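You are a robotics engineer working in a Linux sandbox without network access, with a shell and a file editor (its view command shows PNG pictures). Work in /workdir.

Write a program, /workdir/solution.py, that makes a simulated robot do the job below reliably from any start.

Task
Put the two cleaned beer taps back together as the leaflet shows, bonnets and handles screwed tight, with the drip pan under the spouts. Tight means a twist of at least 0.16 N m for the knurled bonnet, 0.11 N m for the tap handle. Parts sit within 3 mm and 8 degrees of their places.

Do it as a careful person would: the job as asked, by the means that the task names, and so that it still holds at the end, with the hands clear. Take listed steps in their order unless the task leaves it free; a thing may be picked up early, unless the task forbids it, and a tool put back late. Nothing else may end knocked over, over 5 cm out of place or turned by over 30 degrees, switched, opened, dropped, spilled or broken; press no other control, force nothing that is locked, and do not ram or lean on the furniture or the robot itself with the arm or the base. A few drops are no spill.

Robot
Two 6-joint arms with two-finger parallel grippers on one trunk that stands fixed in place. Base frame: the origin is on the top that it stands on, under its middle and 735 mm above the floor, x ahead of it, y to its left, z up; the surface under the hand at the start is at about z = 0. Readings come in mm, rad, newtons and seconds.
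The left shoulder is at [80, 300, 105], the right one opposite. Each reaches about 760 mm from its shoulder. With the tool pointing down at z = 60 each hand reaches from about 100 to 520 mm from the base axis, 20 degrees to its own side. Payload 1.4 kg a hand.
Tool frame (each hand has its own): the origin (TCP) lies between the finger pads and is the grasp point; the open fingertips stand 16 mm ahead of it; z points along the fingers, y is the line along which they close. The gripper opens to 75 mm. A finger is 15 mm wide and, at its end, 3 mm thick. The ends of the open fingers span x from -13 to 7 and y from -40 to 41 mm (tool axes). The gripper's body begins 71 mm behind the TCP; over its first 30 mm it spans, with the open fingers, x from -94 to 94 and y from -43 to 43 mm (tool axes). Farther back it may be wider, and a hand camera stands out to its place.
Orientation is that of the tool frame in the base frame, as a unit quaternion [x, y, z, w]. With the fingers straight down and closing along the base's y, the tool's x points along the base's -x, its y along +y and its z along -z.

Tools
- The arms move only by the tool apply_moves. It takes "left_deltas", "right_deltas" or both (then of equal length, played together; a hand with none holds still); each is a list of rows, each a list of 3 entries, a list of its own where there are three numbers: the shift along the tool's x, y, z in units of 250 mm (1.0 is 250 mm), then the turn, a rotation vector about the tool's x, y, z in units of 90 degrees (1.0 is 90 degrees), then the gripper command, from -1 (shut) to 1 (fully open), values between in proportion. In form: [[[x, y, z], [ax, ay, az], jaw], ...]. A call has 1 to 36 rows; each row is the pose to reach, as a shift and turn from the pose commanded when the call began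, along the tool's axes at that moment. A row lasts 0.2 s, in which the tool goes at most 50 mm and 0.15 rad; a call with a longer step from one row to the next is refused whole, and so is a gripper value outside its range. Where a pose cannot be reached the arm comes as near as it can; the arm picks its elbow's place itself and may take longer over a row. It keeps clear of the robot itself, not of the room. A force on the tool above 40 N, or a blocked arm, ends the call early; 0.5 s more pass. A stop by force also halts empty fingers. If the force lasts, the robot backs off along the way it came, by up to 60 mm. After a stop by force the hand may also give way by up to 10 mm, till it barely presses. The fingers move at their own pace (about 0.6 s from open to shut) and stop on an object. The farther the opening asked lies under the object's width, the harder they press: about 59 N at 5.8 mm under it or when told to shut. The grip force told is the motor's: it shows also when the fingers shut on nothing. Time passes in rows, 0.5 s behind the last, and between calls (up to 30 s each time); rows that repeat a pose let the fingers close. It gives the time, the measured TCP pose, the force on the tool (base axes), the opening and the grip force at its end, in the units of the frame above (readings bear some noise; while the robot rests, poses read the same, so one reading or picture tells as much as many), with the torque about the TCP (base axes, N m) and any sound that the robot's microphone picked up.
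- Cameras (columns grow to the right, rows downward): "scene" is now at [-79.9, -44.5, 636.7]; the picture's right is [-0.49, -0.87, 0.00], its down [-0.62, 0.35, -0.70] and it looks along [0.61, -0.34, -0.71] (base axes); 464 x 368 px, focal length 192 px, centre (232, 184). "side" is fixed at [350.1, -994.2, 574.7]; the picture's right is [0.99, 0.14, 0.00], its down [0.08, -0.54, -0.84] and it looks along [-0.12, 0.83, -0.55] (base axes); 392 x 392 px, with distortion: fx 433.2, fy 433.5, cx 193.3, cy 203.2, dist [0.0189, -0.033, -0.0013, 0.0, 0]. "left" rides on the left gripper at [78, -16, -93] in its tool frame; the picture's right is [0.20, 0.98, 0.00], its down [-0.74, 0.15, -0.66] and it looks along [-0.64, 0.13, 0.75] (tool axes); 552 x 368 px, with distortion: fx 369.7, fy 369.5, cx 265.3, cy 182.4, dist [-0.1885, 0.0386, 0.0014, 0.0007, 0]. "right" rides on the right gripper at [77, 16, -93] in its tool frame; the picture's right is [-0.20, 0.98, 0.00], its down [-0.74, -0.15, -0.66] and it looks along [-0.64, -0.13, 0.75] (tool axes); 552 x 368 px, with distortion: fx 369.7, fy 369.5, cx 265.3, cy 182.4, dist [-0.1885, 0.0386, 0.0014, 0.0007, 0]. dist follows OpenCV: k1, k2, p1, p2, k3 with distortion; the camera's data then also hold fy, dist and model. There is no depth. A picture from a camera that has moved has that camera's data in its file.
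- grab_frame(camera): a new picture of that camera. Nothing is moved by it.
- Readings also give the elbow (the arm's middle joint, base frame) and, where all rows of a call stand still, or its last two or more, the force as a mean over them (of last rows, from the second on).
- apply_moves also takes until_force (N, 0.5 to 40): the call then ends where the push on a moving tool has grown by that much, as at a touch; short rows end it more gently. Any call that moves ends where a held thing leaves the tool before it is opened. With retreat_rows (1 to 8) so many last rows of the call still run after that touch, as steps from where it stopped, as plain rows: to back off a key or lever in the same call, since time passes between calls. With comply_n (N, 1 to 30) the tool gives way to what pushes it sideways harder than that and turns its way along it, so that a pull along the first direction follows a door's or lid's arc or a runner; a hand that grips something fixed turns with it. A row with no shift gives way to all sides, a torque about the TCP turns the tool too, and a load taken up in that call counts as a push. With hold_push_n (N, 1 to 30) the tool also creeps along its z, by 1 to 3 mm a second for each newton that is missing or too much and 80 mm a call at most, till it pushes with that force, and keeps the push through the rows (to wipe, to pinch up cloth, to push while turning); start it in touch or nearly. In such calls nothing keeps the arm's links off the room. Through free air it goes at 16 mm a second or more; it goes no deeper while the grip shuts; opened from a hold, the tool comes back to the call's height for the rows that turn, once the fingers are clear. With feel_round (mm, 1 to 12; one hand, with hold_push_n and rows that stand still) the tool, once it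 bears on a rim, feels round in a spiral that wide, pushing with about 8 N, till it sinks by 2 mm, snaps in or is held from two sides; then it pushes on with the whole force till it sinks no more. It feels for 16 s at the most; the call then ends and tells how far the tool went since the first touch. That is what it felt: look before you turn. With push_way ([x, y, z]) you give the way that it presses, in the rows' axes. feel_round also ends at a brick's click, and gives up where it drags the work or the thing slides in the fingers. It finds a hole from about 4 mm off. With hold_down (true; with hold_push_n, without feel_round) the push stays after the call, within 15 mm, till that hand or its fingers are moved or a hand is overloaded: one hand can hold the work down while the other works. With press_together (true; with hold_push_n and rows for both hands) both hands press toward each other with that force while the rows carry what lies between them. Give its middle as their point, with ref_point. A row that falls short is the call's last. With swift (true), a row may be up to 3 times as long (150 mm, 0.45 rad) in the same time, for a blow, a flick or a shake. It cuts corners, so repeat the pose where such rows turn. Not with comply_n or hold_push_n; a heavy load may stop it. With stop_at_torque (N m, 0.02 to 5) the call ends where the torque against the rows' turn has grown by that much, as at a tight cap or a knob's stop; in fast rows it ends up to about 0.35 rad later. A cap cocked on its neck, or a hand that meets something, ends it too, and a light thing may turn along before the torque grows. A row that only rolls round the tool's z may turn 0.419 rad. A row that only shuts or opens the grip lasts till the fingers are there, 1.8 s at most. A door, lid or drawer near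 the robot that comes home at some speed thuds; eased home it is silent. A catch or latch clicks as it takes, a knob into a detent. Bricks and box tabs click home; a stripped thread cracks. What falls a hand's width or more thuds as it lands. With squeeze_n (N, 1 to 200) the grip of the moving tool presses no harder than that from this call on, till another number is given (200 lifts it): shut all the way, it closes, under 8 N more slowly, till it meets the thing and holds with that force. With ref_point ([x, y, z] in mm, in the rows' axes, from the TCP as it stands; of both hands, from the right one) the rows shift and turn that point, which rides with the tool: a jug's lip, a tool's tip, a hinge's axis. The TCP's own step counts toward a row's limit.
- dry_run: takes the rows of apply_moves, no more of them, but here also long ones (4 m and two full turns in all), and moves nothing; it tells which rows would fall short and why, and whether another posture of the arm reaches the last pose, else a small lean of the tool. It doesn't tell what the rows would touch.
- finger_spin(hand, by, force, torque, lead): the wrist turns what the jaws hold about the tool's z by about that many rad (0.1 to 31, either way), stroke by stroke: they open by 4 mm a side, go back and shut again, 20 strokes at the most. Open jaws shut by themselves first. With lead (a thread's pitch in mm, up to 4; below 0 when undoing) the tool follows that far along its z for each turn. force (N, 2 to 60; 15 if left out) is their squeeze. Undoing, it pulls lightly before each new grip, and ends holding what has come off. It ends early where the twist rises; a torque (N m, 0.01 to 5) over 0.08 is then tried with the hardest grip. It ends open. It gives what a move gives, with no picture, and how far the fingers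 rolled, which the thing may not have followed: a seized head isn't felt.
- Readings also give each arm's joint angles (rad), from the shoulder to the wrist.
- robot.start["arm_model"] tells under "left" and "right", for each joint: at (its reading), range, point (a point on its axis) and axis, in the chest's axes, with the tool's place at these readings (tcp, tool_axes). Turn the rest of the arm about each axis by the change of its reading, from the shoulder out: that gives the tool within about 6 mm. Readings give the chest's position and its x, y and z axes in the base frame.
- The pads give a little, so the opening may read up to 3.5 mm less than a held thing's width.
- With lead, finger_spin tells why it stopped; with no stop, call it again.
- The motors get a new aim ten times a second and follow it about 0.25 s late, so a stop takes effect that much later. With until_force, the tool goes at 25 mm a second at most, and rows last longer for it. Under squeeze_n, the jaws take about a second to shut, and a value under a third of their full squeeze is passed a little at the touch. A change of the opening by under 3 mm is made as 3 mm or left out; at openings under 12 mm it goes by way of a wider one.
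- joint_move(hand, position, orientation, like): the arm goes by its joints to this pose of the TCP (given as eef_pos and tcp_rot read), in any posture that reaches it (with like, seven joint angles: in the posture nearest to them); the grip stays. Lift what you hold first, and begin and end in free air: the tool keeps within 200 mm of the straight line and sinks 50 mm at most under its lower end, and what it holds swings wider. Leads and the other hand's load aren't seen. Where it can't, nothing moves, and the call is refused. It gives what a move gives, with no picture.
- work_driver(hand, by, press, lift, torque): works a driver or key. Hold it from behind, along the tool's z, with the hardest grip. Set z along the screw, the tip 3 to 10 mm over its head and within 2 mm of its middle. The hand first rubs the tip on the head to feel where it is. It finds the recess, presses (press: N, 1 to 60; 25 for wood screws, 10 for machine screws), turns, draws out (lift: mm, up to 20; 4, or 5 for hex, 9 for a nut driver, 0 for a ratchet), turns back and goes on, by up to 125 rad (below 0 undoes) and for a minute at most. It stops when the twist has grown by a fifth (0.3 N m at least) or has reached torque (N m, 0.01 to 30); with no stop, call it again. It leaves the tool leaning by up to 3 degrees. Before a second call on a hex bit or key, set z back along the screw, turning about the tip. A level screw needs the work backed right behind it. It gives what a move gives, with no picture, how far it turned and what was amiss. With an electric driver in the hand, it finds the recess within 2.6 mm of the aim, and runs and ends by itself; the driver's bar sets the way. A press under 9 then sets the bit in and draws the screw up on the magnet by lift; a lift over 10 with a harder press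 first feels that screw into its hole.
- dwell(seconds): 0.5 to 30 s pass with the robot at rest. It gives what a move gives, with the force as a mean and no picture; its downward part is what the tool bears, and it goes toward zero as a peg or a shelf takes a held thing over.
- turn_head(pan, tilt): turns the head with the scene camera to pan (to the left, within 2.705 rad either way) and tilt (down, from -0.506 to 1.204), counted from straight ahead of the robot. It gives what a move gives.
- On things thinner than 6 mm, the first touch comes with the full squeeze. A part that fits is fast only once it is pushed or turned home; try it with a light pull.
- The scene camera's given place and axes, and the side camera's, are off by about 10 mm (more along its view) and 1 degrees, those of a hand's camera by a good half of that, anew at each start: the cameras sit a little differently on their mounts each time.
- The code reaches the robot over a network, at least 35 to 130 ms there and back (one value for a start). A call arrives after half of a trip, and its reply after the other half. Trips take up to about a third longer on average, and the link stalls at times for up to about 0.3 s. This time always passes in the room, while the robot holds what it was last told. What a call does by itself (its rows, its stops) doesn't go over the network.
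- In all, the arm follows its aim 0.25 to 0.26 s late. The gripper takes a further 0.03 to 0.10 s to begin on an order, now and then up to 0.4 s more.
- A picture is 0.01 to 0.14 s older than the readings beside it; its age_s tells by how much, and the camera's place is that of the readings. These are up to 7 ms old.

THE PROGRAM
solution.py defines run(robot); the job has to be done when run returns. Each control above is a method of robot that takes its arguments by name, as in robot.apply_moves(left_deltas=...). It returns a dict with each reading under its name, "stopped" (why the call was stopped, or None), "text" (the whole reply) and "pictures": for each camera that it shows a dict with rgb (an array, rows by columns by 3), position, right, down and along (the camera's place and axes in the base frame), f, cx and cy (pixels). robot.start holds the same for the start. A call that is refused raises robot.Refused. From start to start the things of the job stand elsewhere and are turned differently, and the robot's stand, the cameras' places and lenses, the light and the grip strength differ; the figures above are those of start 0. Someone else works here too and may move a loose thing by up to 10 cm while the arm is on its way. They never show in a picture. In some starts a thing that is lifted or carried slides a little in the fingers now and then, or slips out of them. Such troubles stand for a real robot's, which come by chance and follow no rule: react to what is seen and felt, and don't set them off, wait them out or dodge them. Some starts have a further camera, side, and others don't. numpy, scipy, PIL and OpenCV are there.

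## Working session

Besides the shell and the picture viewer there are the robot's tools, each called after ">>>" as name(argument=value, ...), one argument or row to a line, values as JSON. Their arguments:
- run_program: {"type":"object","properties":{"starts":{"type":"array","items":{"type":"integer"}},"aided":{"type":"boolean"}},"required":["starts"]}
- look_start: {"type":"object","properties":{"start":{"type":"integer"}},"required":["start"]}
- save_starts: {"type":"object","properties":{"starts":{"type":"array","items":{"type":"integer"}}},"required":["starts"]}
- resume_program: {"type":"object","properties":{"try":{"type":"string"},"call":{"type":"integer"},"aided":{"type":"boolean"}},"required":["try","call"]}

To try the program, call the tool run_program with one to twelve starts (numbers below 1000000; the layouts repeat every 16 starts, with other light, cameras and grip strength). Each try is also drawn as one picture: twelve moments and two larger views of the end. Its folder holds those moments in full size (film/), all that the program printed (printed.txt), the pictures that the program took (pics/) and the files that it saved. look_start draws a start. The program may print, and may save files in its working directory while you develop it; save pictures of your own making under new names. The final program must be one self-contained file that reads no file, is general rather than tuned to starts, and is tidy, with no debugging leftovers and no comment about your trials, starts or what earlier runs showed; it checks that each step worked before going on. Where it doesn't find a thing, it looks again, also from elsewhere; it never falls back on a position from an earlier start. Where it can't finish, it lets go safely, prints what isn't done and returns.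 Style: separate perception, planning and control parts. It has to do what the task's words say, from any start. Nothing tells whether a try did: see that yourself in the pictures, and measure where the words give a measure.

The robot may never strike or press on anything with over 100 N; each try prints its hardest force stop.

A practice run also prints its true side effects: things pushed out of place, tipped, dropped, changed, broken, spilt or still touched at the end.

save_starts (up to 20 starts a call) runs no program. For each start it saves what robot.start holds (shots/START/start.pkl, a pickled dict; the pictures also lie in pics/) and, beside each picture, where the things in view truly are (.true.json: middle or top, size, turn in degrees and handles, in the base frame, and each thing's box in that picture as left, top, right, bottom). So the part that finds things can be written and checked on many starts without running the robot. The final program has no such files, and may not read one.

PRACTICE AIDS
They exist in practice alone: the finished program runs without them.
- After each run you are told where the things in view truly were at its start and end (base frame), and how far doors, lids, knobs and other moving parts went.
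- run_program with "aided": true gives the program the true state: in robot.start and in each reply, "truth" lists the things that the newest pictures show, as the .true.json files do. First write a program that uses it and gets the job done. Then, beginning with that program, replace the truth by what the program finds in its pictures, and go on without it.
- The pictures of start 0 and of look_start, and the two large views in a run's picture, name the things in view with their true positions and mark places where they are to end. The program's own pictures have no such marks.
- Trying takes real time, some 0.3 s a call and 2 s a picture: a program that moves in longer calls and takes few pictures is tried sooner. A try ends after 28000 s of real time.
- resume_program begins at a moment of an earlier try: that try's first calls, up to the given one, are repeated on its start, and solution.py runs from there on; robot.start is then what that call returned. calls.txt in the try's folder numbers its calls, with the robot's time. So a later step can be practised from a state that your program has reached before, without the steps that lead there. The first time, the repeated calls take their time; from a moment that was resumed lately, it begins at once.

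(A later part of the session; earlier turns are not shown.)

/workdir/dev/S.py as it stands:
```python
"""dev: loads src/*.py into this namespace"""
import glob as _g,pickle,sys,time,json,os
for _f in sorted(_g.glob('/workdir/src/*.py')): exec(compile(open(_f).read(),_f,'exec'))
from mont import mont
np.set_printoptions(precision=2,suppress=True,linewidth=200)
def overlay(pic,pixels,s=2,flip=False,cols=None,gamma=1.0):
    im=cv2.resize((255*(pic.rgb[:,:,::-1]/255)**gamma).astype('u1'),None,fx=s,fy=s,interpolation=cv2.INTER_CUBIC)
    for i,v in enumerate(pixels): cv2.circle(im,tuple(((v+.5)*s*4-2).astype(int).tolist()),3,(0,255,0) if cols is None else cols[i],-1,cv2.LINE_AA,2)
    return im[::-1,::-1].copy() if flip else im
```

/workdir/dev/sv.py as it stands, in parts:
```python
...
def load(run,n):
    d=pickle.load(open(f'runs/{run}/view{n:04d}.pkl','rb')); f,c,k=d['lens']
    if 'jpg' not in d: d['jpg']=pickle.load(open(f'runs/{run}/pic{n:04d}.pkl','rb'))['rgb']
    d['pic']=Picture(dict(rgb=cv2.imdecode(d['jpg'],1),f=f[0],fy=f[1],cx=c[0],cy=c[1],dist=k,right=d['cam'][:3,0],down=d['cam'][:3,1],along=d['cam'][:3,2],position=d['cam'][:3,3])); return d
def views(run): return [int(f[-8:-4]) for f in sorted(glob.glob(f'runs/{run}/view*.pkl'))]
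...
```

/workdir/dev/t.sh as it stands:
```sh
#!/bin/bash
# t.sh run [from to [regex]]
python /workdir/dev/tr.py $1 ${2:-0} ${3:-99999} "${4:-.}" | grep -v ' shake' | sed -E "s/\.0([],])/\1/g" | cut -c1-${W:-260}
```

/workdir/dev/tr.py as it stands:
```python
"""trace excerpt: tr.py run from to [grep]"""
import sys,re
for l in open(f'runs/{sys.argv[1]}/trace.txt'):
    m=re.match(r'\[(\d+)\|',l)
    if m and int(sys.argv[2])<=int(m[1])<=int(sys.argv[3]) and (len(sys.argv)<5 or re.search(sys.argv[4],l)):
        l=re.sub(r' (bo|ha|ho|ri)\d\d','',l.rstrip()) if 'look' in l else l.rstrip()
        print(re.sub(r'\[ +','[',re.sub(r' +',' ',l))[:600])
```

View /workdir/tmp/m.png

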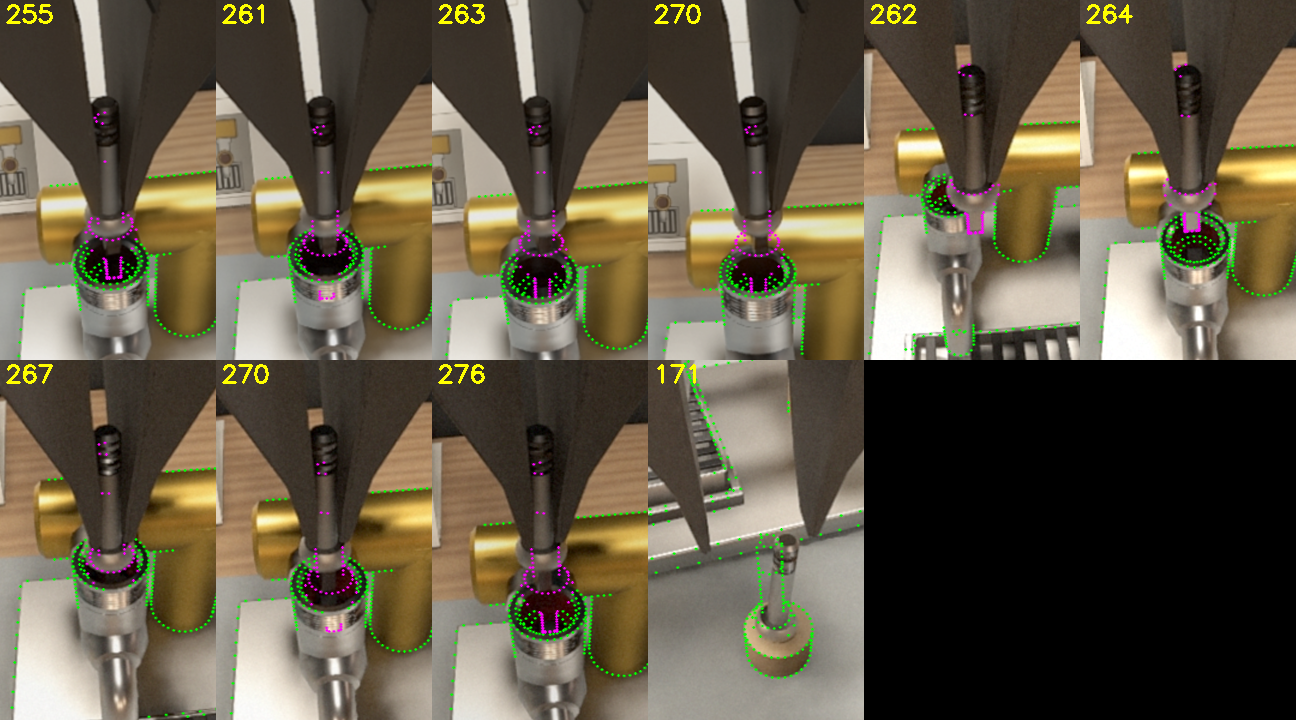

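```bash
cd /workdir && cat > dev/jumps.py <<'E'
from sv import *
for run in sorted([d.split('/')[-1] for p in sys.argv[1:] for d in glob.glob(f'runs/{p}*')],key=lambda d:(d[:3],int(d.split('start')[1]))):
    last=None; out=[]
    for n in views(run):
        d=pickle.load(open(f'runs/{run}/view{n:04d}.pkl','rb')); h=d['held']
        if h and last and last[0].split()[-1]==h[0].split()[-1]:
            dp=h[1][:3,3]-last[1][:3,3]; da=np.degrees(np.linalg.norm(h[1][:3,2]-last[1][:3,2]))
            if np.linalg.norm(dp)>1.3 or da>2.5: out.append(f'{n}:{h[0][-5:]}{dp.round(1).tolist()}{da:.0f}°'.replace(', ',','))
        last=h
    print(run,*out[:7])
E
PYTHONPATH=$PYTHONPATH:dev python dev/jumps.py 023 024; W=200 dev/t.sh 024_start13 395 432 'dip|let go|inspect|TROU|glide|held|grip' | grep -v trim | sed -E 's/corr \[[^]]*\]//; s/(dip -?[0-9]+\.[0-9])[0-9]*/\1/' | tail -18
```

```text
023_start0 223:lever[-0.8,-0.4,2.1]3° 229:lever[0.5,-0.1,-2.0]3° 260:lever[-0.2,0.0,-1.3]5°
023_start1
023_start2 159:lever[-0.6,-0.3,1.1]2° 221:lever[0.5,0.1,-1.8]3°
023_start3
023_start4 53:pan[-0.9,0.1,1.0]1°
023_start6 152:lever[0.5,0.1,-1.3]2° 160:lever[-0.6,-0.3,1.3]2° 178:lever[0.7,0.0,-2.1]3° 457:onnet[0.7,-0.1,4.6]2° 735:andle[0.7,0.2,-1.9]0°
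024_start3 184:lever[-0.1,0.0,1.4]2° 218:lever[0.8,0.0,-2.2]2° 229:lever[5.5,0.5,2.1]8° 235:lever[-0.7,0.1,0.6]3° 261:lever[4.1,1.4,4.9]9° 279:lever[6.7,1.5,2.4]10°
024_start4 49:pan[0.9,0.4,-1.4]1° 58:pan[-0.1,0.1,-1.1]3° 182:lever[-1.0,-0.3,1.9]2° 242:lever[0.3,0.0,-1.3]3° 255:lever[-1.0,-0.3,-0.3]7° 257:lever[1.0,0.1,-0.1]5° 292:ring[0.2,0.1,0.2]3°
024_start7 53:pan[1.9,-0.1,-0.0]0° 203:lever[-0.5,-0.4,-0.3]4° 249:lever[-0.4,-0.1,-0.3]4° 255:lever[0.7,0.1,-0.3]3° 269:lever[-1.1,-0.4,0.8]4°
024_start8 55:pan[-1.6,-0.3,2.3]4°
024_start9 49:pan[1.8,-0.1,0.1]0°
024_start11 226:lever[0.5,-0.1,-1.3]2° 242:lever[-0.7,-0.1,2.0]3° 244:lever[0.2,0.0,-1.4]3°
024_start13 182:lever[0.7,0.2,-1.8]2° 230:lever[0.8,0.2,-1.9]2° 420:andle[1.8,-0.4,-0.6]2°
024_start14 49:pan[3.1,0.1,-0.3]0° 68:pan[3.3,0.1,-0.4]1° 78:pan[-1.3,0.2,0.3]4° 141:seal[0.5,0.2,1.0]4° 143:seal[1.4,0.1,-0.8]5°
024_start15 54:pan[1.0,0.2,-0.1]4° 225:lever[0.8,0.2,1.7]2° 348:onnet[3.7,0.0,7.2]1°
024_start16 55:pan[0.2,0.0,0.2]4° 264:lever[0.6,-0.0,-1.5]2° 267:lever[4.2,-0.1,4.1]3° 270:lever[6.0,0.3,3.5]4° 282:lever[6.9,0.5,2.8]3°
024_start17 55:pan[-0.3,0.1,0.2]4° 187:lever[0.7,-0.0,-1.6]2° 380:onnet[1.0,-0.0,4.4]1° 436:andle[1.0,0.2,-2.3]0°
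024_start18 50:pan[1.3,-0.2,4.9]1° 250:ring[0.9,-0.1,1.4]1° 421:andle[-0.7,0.1,-4.7]2°
[399|718] look [323.7 -305.7 251.3]  st84 held [14.7 0. 51.5] [-18.9 -0.2 -54.1] 0.8 115
[401|720] look [359.5 -306.6 239.5]  st82 le71 le44 held [14.5 0. 51.9] [-19. -0.3 -54. ] 0.81 116
[404|728] dip 3.1 at [-10.7 -48.9 180.8] F [-2.3 0.1 -0.6]
[405|728] look [355.1 -305.3 234.8]  st83 le76 held [14.6 -0. 52. ] [-19.3 -0.3 -54. ] 0.8 117
[408|733] look [355.6 -305.4 234.2]  st83 le72 held [14.6 -0. 52.1] [-19.4 -0.3 -53.9] 0.8 117
[414|748] look [357. -305.3 234. ]  st84 le77 held [14.5 -0.1 52.2] [-19.4 -0.2 -53.9] 0.81 117
[417|753] look [356.3 -305.1 234.3]  st83 le71 held [14.4 -0.1 52.3] [-19.4 -0.2 -53.9] 0.81 117
[418|756] dip 7.0 at [-7.9 -48.8 174.6] F [-5.6 -0.7 -2.3]
[419|760] glide err [-1.4 -0.2 -9. -1.1 32.3 3.6] F [2.2 -1.2 4.7]
[420|760] look [358.9 -304.3 228.6]  st84 le78 held [16.2 -0.5 51.7] [-21.1 0.2 -53.3] 0.8 117
[421|762] TROUBLE the handle did not go over the stem <- main run carry_out carry_out put_handle
[423|767] look [419.2 -452.6 72.2]  held [16.3 -0.4 51.3] [-20.8 0.1 -53.4] 0.81 117
[427|778] dip 4.4 at [62.5 -201. 15.5] F [-0.7 0.5 2.1]
[428|778] look [427.2 -455.7 69.4]  held [16.2 -0.4 51.2] [-20.7 0.1 -53.4] 0.81 117
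[429|783] dip 16.6 at [63.6 -201.2 11.6] F [-7.3 2.1 2.3]
[430|785] grip (46,) 46.3 0.1
[430|785] let go []
[432|789] grip (62.3,) 62.3 0.0
```

```bash
cd /workdir && wc -l src/* dev/*.py
```

```text
   107 src/00_head.py
   173 src/10_shapes.py
   118 src/20_arm.py
   166 src/30_picture.py
    84 src/32_fingers.py
   248 src/34_world.py
   192 src/36_search.py
   183 src/40_plan.py
   119 src/50_servo.py
   302 src/60_work.py
   291 src/70_steps.py
    56 src/80_job.py
     9 dev/S.py
    23 dev/an1.py
    15 dev/an2.py
    15 dev/an3.py
     6 dev/build.py
    16 dev/e1.py
    10 dev/e2.py
    11 dev/e3.py
     8 dev/e4.py
    27 dev/e5.py
    12 dev/e6.py
    19 dev/e7.py
    11 dev/e8.py
    24 dev/ev.py
    38 dev/exp1.py
    23 dev/f1.py
    32 dev/f2.py
    11 dev/f3.py
    17 dev/fake.py
    11 dev/g1.py
    38 dev/g2.py
    10 dev/g3.py
    21 dev/g4.py
    36 dev/g5.py
   108 dev/harness.py
    10 dev/jumps.py
    24 dev/kin.py
    23 dev/lib0.py
    14 dev/mont.py
     2 dev/noscrew.py
    22 dev/p1.py
    22 dev/p2.py
    20 dev/p3.py
    11 dev/rec.py
    37 dev/replay.py
    18 dev/shape.py
    21 dev/sv.py
     7 dev/t1.py
     7 dev/t2.py
    20 dev/t3.py
     9 dev/t4.py
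     7 dev/tr.py
    14 dev/tw.py
   161 dev/v0.py
    17 dev/view.py
  3056 total
```

```bash
cd /workdir && cat src/00_head.py src/10_shapes.py src/20_arm.py
```

```text
"""Reassembles two beer taps with one arm, guided by its hand camera.

Lengths are in mm and angles in rad unless a name says otherwise. Poses are 4x4 matrices.
The work frame is the base frame levelled and raised so that the top of the board is z = 0.

Parts of this file: geometry, shapes, arm model, perception, planning, control, the job.
"""
from collections import namedtuple
from functools import partial

import cv2
import numpy as np
from scipy.spatial import ConvexHull
from scipy.spatial.transform import Rotation


class Trouble(Exception):
    """A step did not work out."""


# ======================================================================================
# Geometry
# ======================================================================================

UP = np.array([0.0, 0.0, 1.0])


def rotation(vector):
    return cv2.Rodrigues(np.array(vector, float))[0]


def rotation_vector(matrix):
    axis = np.array([matrix[2, 1] - matrix[1, 2], matrix[0, 2] - matrix[2, 0], matrix[1, 0] - matrix[0, 1]])
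    sine = np.linalg.norm(axis) / 2
    if sine < 1e-9:
        return axis / 2
    return axis / (2 * sine) * np.arctan2(sine, (np.trace(matrix) - 1) / 2)


def pose(position=(0, 0, 0), axes=np.eye(3)):
    frame = np.eye(4)
    frame[:3, :3] = axes
    frame[:3, 3] = position
    return frame


def upright(position, yaw=0.0):
    return pose(position, rotation(UP * yaw))


def inverse(frame):
    return pose(-frame[:3, :3].T @ frame[:3, 3], frame[:3, :3].T)


def carry(frame, points):
    return np.asarray(points, float) @ frame[:3, :3].T + frame[:3, 3]


def nudged(frame, twist):
    """The frame shifted by twist[:3] and turned about its own origin by twist[3:], in the parent's axes."""
    return pose(frame[:3, 3] + twist[:3], rotation(twist[3:]) @ frame[:3, :3])


def shifted(frame, shift):
    return pose(frame[:3, 3] + shift, frame[:3, :3])


def turned(frame, pivot, turn):
    matrix = rotation(turn)
    return pose(pivot + matrix @ (frame[:3, 3] - pivot), matrix @ frame[:3, :3])


def twist_between(start, end):
    return np.r_[end[:3, 3] - start[:3, 3], rotation_vector(end[:3, :3] @ start[:3, :3].T)]


def heading(frame):
    return np.arctan2(frame[1, 0], frame[0, 0])


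def lean(frame):
    return np.arccos(np.clip(frame[2, 2], -1, 1))


def wrapped(angle, period=2 * np.pi):
    return (angle + period / 2) % period - period / 2


def cross(a, b):
    return np.stack([a[..., 1] * b[..., 2] - a[..., 2] * b[..., 1],
                     a[..., 2] * b[..., 0] - a[..., 0] * b[..., 2],
                     a[..., 0] * b[..., 1] - a[..., 1] * b[..., 0]], -1)


def unit(vectors):
    return vectors / np.maximum(np.linalg.norm(vectors, axis=-1, keepdims=True), 1e-12)


def grid(xs, ys, z=0.0):
    return np.stack(np.meshgrid(xs, ys, [z], indexing="ij"), -1).reshape(-1, 3).astype(float)


def circle(radius, z, count=12):
    angles = np.arange(count) * 2 * np.pi / count
    return np.c_[radius * np.cos(angles), radius * np.sin(angles), np.full(count, z)]


# ======================================================================================
# Shapes of the things, each in its own frame with z up
# ======================================================================================

class Lathe:
    """A turned solid. The profile lists (radius, height) upward on the outside, then inward and down a bore.

    rims and flanks name the profile's corners and stretches whose edges show well in pictures.
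    """

    AXES = {"z": np.eye(3), "x": np.eye(3)[[2, 0, 1]], "y": np.eye(3)[[1, 2, 0]]}

    def __init__(self, profile, rims=(), flanks=(), origin=(0, 0, 0), axis="z"):
        self.profile, self.rims, self.flanks = np.array(profile, float), rims, flanks
        self.frame = pose(origin, self.AXES[axis])
        self.centre = carry(self.frame, UP * (self.profile[:, 1].min() + self.profile[:, 1].max()) / 2)
        self.radius = np.hypot(self.profile[:, 0].max(), np.ptp(self.profile[:, 1]) / 2)

    def edges(self, eye, step):
        """Points and tangents of the edges that may show from the eye."""
        eye = carry(inverse(self.frame), eye)
        points, tangents = [np.zeros((0, 3))], [np.zeros((0, 3))]
        for radius, height in self.profile[list(self.rims)]:
            angles = np.linspace(0, 2 * np.pi, max(8, int(2 * np.pi * radius / step)), endpoint=False)
            points.append(np.c_[radius * np.cos(angles), radius * np.sin(angles), np.full(len(angles), height)])
            tangents.append(np.c_[-np.sin(angles), np.cos(angles), 0 * angles])
        for i in self.flanks:
            (r0, h0), (r1, h1) = self.profile[i:i + 2]
            cosine = (r0 + (r1 - r0) / (h1 - h0) * (eye[2] - h0)) / max(np.hypot(*eye[:2]), 1e-6)
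            if abs(cosine) < 1:
                count = max(1, int((h1 - h0) / step))
                for angle in np.arctan2(eye[1], eye[0]) + np.array([1, -1]) * np.arccos(cosine):
                    low, high = (np.array([r * np.cos(angle), r * np.sin(angle), h]) for r, h in ((r0, h0), (r1, h1)))
                    points.append(low + np.outer((np.arange(count) + 0.5) / count, high - low))
                    tangents.append(np.tile(high - low, (count, 1)))
        return carry(self.frame, np.vstack(points)), np.vstack(tangents) @ self.frame[:3, :3].T

    def hides(self, points, eye):
        points, eye = carry(inverse(self.frame), points), carry(inverse(self.frame), eye)
        (x, y, z), (dx, dy, dz) = points.T, unit(eye - points).T
        hit = np.zeros(len(points), bool)
        with np.errstate(all="ignore"):
            for (r0, h0), (r1, h1) in zip(self.profile, self.profile[1:]):
                if h0 == h1:
                    way = (h0 - z) / dz
                    radius = np.hypot(x + way * dx, y + way * dy)
                    hit |= (way > 0.4) & (radius > min(r0, r1)) & (radius < max(r0, r1))
                    continue
                slope = (r1 - r0) / (h1 - h0)
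                radius, growth = r0 - 0.03 * np.sign(h1 - h0) + slope * (z - h0), slope * dz
                a, b = dx * dx + dy * dy - growth ** 2, x * dx + y * dy - radius * growth
                root = np.sqrt(b * b - a * (x * x + y * y - radius ** 2))
                for way in ((root - b) / a, (-root - b) / a):
                    hit |= (way > 0.4) & (z + way * dz > min(h0, h1)) & (z + way * dz < max(h0, h1))
        return hit

    def corners(self):
        """Points whose hull encloses the solid."""
        angles = np.arange(16) * np.pi / 8
        return carry(self.frame, [(r * np.cos(a), r * np.sin(a), h) for r, h in self.profile for a in angles])

    def skin(self):
        """Points all over the solid's surface."""
        stretches = [np.linspace(a, b, 2 + int(np.linalg.norm(b - a) / 10)) for a, b in zip(self.profile, self.profile[1:])]
        return carry(self.frame, np.vstack([circle(r, h, 3 + int(0.7 * r)) for r, h in np.unique(np.vstack(stretches), axis=0)]))


class Faceted:
    """A convex solid with flat faces; lines name the pairs of its corners between which an edge shows."""

    def __init__(self, corners, lines):
        self.points, self.lines = np.array(corners, float), lines
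        self.faces = np.unique(ConvexHull(self.points).equations.round(6), axis=0)
        self.centre = self.points.mean(0)
        self.radius = np.linalg.norm(self.points - self.centre, axis=1).max()

    def edges(self, eye, step):
        points, tangents = [np.zeros((0, 3))], [np.zeros((0, 3))]
        for start, end in self.points[np.array(self.lines, int).reshape(-1, 2)]:
            count = int(np.linalg.norm(end - start) / (step * (2.5 if self.radius > 15 else 0.6)))
            points.append(start + np.outer((np.arange(count) + 0.5) / max(count, 1), end - start))
            tangents.append(np.tile(end - start, (count, 1)))
        return np.vstack(points), np.vstack(tangents)

    def hides(self, points, eye):
        heights = points @ self.faces[:, :3].T + self.faces[:, 3] + 0.05
        rates = (eye - points) @ self.faces[:, :3].T + 1e-9
        enter, leave = np.where(rates < 0, -heights / rates, 0).max(1), np.where(rates > 0, -heights / rates, 1).min(1)
        return leave > enter

    def corners(self):
        return self.points

    def skin(self):
        """Points all over the top of the solid's bounding box."""
        low, high = self.points.min(0), self.points.max(0)
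        return grid(*(np.linspace(a, b, 2 + int((b - a) / 12)) for a, b in zip(low[:2], high[:2])), high[2])


def block(low, high, inset=0.0):
    """A box whose top may be smaller than its bottom."""
    places = np.indices((2, 2, 2)).reshape(3, -1).T
    corners = low + places * np.subtract(high, low) - inset * places[:, 2:] * (2 * places - 1) * [1, 1, 0]
    top = [(1, 3), (3, 7), (7, 5), (5, 1)]
    return Faceted(corners, top + [(a - 1, b - 1) for a, b in top])


def plate(profile, thickness):
    """A flat solid whose (x, z) profile is open at the top."""
    corners = [(x, side * thickness / 2, z) for x, z in profile for side in (1, -1)]
    return Faceted(corners, [(i, i + 2) for i in range(len(corners) - 2)] + [(i, i + 1) for i in range(2, len(corners) - 2, 2)])


BOARD_SIZE = (300.0, 720.0, 9.0)
PAN_SIZE = (150.0, 50.0, 18.0)
PLATE_TOP = 13.0
RAIL_FRONT, RAIL_BACK, RAIL_SIDE, RAIL_WIDTH, RAIL_TOP = -78.0, -22.2, 77.5, 3.9, 20.1
NECK_X, NECK_Y, NECK_TOP, SOCKET_FLOOR = -8.5, 47.9, 135.8, 121.8
SPOUT_X, SPOUT_END = -43.2, 60.5
PEG_TOP = 8.0
LEVER_TOP, LEVER_FOOT, BALL_IN_HOLDER, BALL_IN_TAP = 44.2, -18.0, 19.8, 131.7
RING_IN_TAP, BONNET_CEILING, BONNET_ON_THREAD, HANDLE_ON_THREAD = 134.2, 16.0, 128.3, 165.3


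def stand_solids():
    solids = [
        block((-85, -105, 3), (85, 105, PLATE_TOP)),
        block((RAIL_BACK, -RAIL_SIDE - RAIL_WIDTH, PLATE_TOP), (RAIL_BACK + RAIL_WIDTH, RAIL_SIDE + RAIL_WIDTH, RAIL_TOP)),
        Lathe([(0, -75), (20, -75), (20, 75), (0, 75)], flanks=[1], origin=(55.4, 0, 96.4), axis="y"),
        Lathe([(19.9, PLATE_TOP), (19.9, 96.4)], rims=[0], flanks=[0], origin=(55.4, 0, 0)),
    ]
    for side in (1, -1):
        near, far = sorted([side * RAIL_SIDE, side * (RAIL_SIDE + RAIL_WIDTH)])
        solids += [
            block((RAIL_FRONT, near, PLATE_TOP), (RAIL_BACK, far, RAIL_TOP)),
            Lathe([(12.85, 110), (12.85, NECK_TOP), (10.6, NECK_TOP), (9.5, NECK_TOP - 1.5), (9.5, SOCKET_FLOOR), (0, SOCKET_FLOOR)],
                  rims=[1, 2, 3], flanks=[0], origin=(NECK_X, side * NECK_Y, 0)),
            Lathe([(7.05, SPOUT_END), (7.05, 82)], rims=[0], flanks=[0], origin=(SPOUT_X, side * NECK_Y, 0)),
            Lathe([(0, -43), (8, -43), (8, -28), (13, -18), (13, 27), (17, 27), (17, 55)], origin=(0, side * NECK_Y, 100), axis="x"),
        ]
    return solids


BALL = [(8.3 * np.cos(angle), 8.3 * np.sin(angle)) for angle in np.radians([-60, -45, -30, -15, 0, 15, 33.5])]
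LEVER = Lathe(BALL + [(4, 4.6), (4, 32.6), (4, LEVER_TOP - 1.15), (2.85, LEVER_TOP), (0, LEVER_TOP)], rims=[6, 8, 10], flanks=[0, 1, 2, 3, 4, 5, 7, 8])
TONGUE = plate([(-5.6, -6), (-5.6, LEVER_FOOT + 2.8), (-3.8, LEVER_FOOT), (3.8, LEVER_FOOT), (5.6, LEVER_FOOT + 2.8), (5.6, -6)], 4.7)

SOLIDS = {
    "stand": stand_solids(),
    "pan": [block((-74.6, -24.6, 0.6), (74.6, 24.6, PAN_SIZE[2]), 1.2)],
    "seal": [Lathe([(8.8, 0), (8.8, 4), (6.1, 4), (6.1, 0)], rims=[0, 1, 2], flanks=[0])],
    "holder": [Lathe([(13.3, 0), (13.3, 16), (6.5, 16), (6.5, 0)], rims=[0, 1], flanks=[0])],
    "lever": [LEVER],
    "tongue": [TONGUE],
    "keyed lever": [LEVER, TONGUE],
    "ring": [Lathe([(8.85, 0), (8.85, 6), (4.6, 6), (4.6, 0)], rims=[0, 1, 2], flanks=[0])],
    "bonnet": [Lathe([(17.5, 0), (17.5, 20), (5.3, 20), (5.3, 16), (0, 16)], rims=[0, 1, 2], flanks=[0])],
    "handle": [Lathe([(9.07, 0), (9.07, 14.5), (9.37, 14.5), (14.07, 76), (11, 85), (0, 87)], rims=[0, 2], flanks=[0, 2])],
}

# One finger in the tool frame, y counted outward from its pad: corners, the edges that show, and two convex pieces.
FINGER_CORNERS = np.array([(7, 0, 16), (7, 2.9, 16), (-6, 0, 15.2), (7.1, 0, 0), (7.1, 7.6, -11.3), (7.2, 3.2, -52),
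                           (7.2, 23.4, -49.2), (-47.9, 2.1, -32.3), (12, 3, -75), (12, 32, -64), (-70, 2, -57)], float)
FINGER_EDGES = [(0, 1), (0, 2), (0, 3), (1, 4), (3, 5), (4, 6), (2, 7)]
FINGER_PIECES = [[0, 1, 2, 3, 4], [2, 3, 4, 5, 6, 7], [5, 6, 7, 8, 9, 10]]
FINGER_BASE = block((-94, 0, -75), (12, 30, -58))
PALM = block((-94, -43, -101), (35, 43, -71))
WRIST = block((-80, -35, -190), (-10, 35, -101))
HAND_CAMERA = block((60, -38, -122), (104, 38, -78))
TIP = np.array([0.0, 0.0, 16.0])
FULL_OPENING = 75.0


# ======================================================================================
# Arm model
# ======================================================================================

JOINTS = [0, 1, 3, 4, 5, 6]
ELBOW_LIMIT = 2.85


class Chain:
    """The nominal kinematics of one arm, in the base frame."""

    def __init__(self, start, hand):
        model = start["arm_model"][hand]
        self.rest = np.array(model["at"])[JOINTS]
        self.low, self.high = np.array(model["range"])[JOINTS].T
        self.high[2] = min(self.high[2], ELBOW_LIMIT)
        chest = np.array(start["chest position"])
        self.pivots = np.array(model["point"])[JOINTS] + chest
        self.axes = unit(np.array(model["axis"])[JOINTS])
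        self.tool = pose(np.array(model["tcp"]) + chest, Rotation.from_matrix(np.array(model["tool_axes"]).T).as_matrix())

    def forward(self, joints):
        """The tool's pose, and a point on each joint's axis with that axis."""
        turn, shift = np.eye(3), np.zeros(3)
        pivots, axes = np.empty((6, 3)), np.empty((6, 3))
        for i in range(6):
            pivots[i], axes[i] = turn @ self.pivots[i] + shift, turn @ self.axes[i]
            turn = turn @ rotation(self.axes[i] * (joints[i] - self.rest[i]))
            shift = pivots[i] - turn @ self.pivots[i]
        return pose(shift, turn) @ self.tool, pivots, axes

    def solve(self, goal, guess, forward=None):
        """The joint angles that put the tool at the goal, or None. Joint limits are not checked."""
        joints = np.array(guess, float)
        for _ in range(40):
            tool, pivots, axes = (forward or self.forward)(joints)
            error = twist_between(tool, goal)
            if np.abs(error[:3]).max() < 0.01 and np.abs(error[3:]).max() < 5e-5:
                return joints
            step = np.linalg.lstsq(joint_twists(pivots, axes, tool[:3, 3]), error, rcond=1e-6)[0]
            joints += step * min(1.0, 0.4 / np.abs(step).max())
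        return None

    def margin(self, joints):
        return min((joints - self.low).min(), (self.high - joints).min())


def joint_twists(pivots, axes, point):
    """How a frame at this point shifts and turns per rad of each joint."""
    return np.vstack([cross(axes, point - pivots).T, axes.T])


class ArmModel:
    """Where the tool and its camera truly are in the work frame, given the joint readings.

    The errors of the nominal chain are a vector of parameters that perception estimates.
    """

    SPREADS = {
        "offset": [0.004, 0.03, 0.03, 0.03, 0.03, 0.04],
        "gain": [0.008] * 6,
        "sag": [0.002, 0.004, 0.002],
        "play": [0.0015] + [0.001] * 5,
        "stretch": [1.5, 1.5],
        "base": [8.0, 0.012, 0.015],
        "mount": [1.5, 1.5, 1.5, 0.006, 0.006, 0.006],
        "drift": [0.0012] * 6,
    }
    USUAL_POSTURE = np.array([0.0, 0.2, 1.7, 1.2, 1.57, 0.0])

    def __init__(self, chain, mount):
        self.chain, self.mount = chain, mount
        self.spread = np.concatenate(list(self.SPREADS.values()))
        ends = np.cumsum([len(spread) for spread in self.SPREADS.values()])
        self.slot = {name: slice(end - len(spread), end) for (name, spread), end in zip(self.SPREADS.items(), ends)}
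        self.errors = np.zeros(ends[-1])
        self.errors[self.slot["base"]][0] = -BOARD_SIZE[2] - 2
        self.errors[self.slot["play"]] = [-0.002] + [-0.0005] * 5

    def _loads(self, joints):
        """The gravity torque on the shoulder, the elbow and the wrist, roughly in N m."""
        tool, pivots, axes = self.chain.forward(joints)
        spots = np.array([(pivots[1] + pivots[2]) / 2, (pivots[2] + pivots[3]) / 2, pivots[3], pivots[4], carry(tool, [0, 0, -110])])
        weights = np.array([1.0, 1.0, 0.45, 0.4, 0.8]) * 9.81e-3
        return np.array([weights[first:] @ (cross(spots[first:] - pivots[joint], -UP) @ axes[joint])
                         for joint, first in ((1, 0), (2, 1), (3, 3))])

    def forward(self, joints, sense=0.0):
        """Like Chain.forward. The sense is the way that each joint last moved, from -1 to 1."""
        error = {name: self.errors[slot] for name, slot in self.slot.items()}
        true = joints + error["offset"] + error["drift"] + error["play"] * sense + error["gain"] * (joints - self.USUAL_POSTURE)
        true[1:4] += error["sag"] * self._loads(joints)
        tool, pivots, axes = self.chain.forward(true)
        tool = shifted(tool, error["stretch"] @ unit(np.diff(pivots[1:4], axis=0)))
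        tool = tool @ nudged(self.mount, error["mount"]) @ inverse(self.mount)
        foot = self.chain.pivots[0]
        base = shifted(turned(np.eye(4), foot, [error["base"][1], error["base"][2], 0]), UP * error["base"][0])
        return base @ tool, carry(base, pivots), axes @ base[:3, :3].T

    def camera(self, joints, sense):
        """The camera's pose, and its twist per unit of each error."""
        tool, pivots, axes = self.forward(joints, sense)
        camera = tool @ self.mount
        twists = joint_twists(pivots, axes, camera[:3, 3])
        base = joint_twists(self.chain.pivots[[0, 0]], np.eye(3)[:2], camera[:3, 3])
        columns = {
            "offset": twists,
            "gain": twists * (joints - self.USUAL_POSTURE),
            "sag": twists[:, 1:4] * self._loads(joints),
            "play": twists * sense,
            "stretch": np.vstack([unit(np.diff(pivots[1:4], axis=0)).T, np.zeros((3, 2))]),
            "base": np.c_[np.r_[UP, 0, 0, 0], base],
            "mount": np.kron(np.eye(2), tool[:3, :3]),
            "drift": twists,
        }
        return camera, np.hstack([columns[name] for name in self.SPREADS])
```

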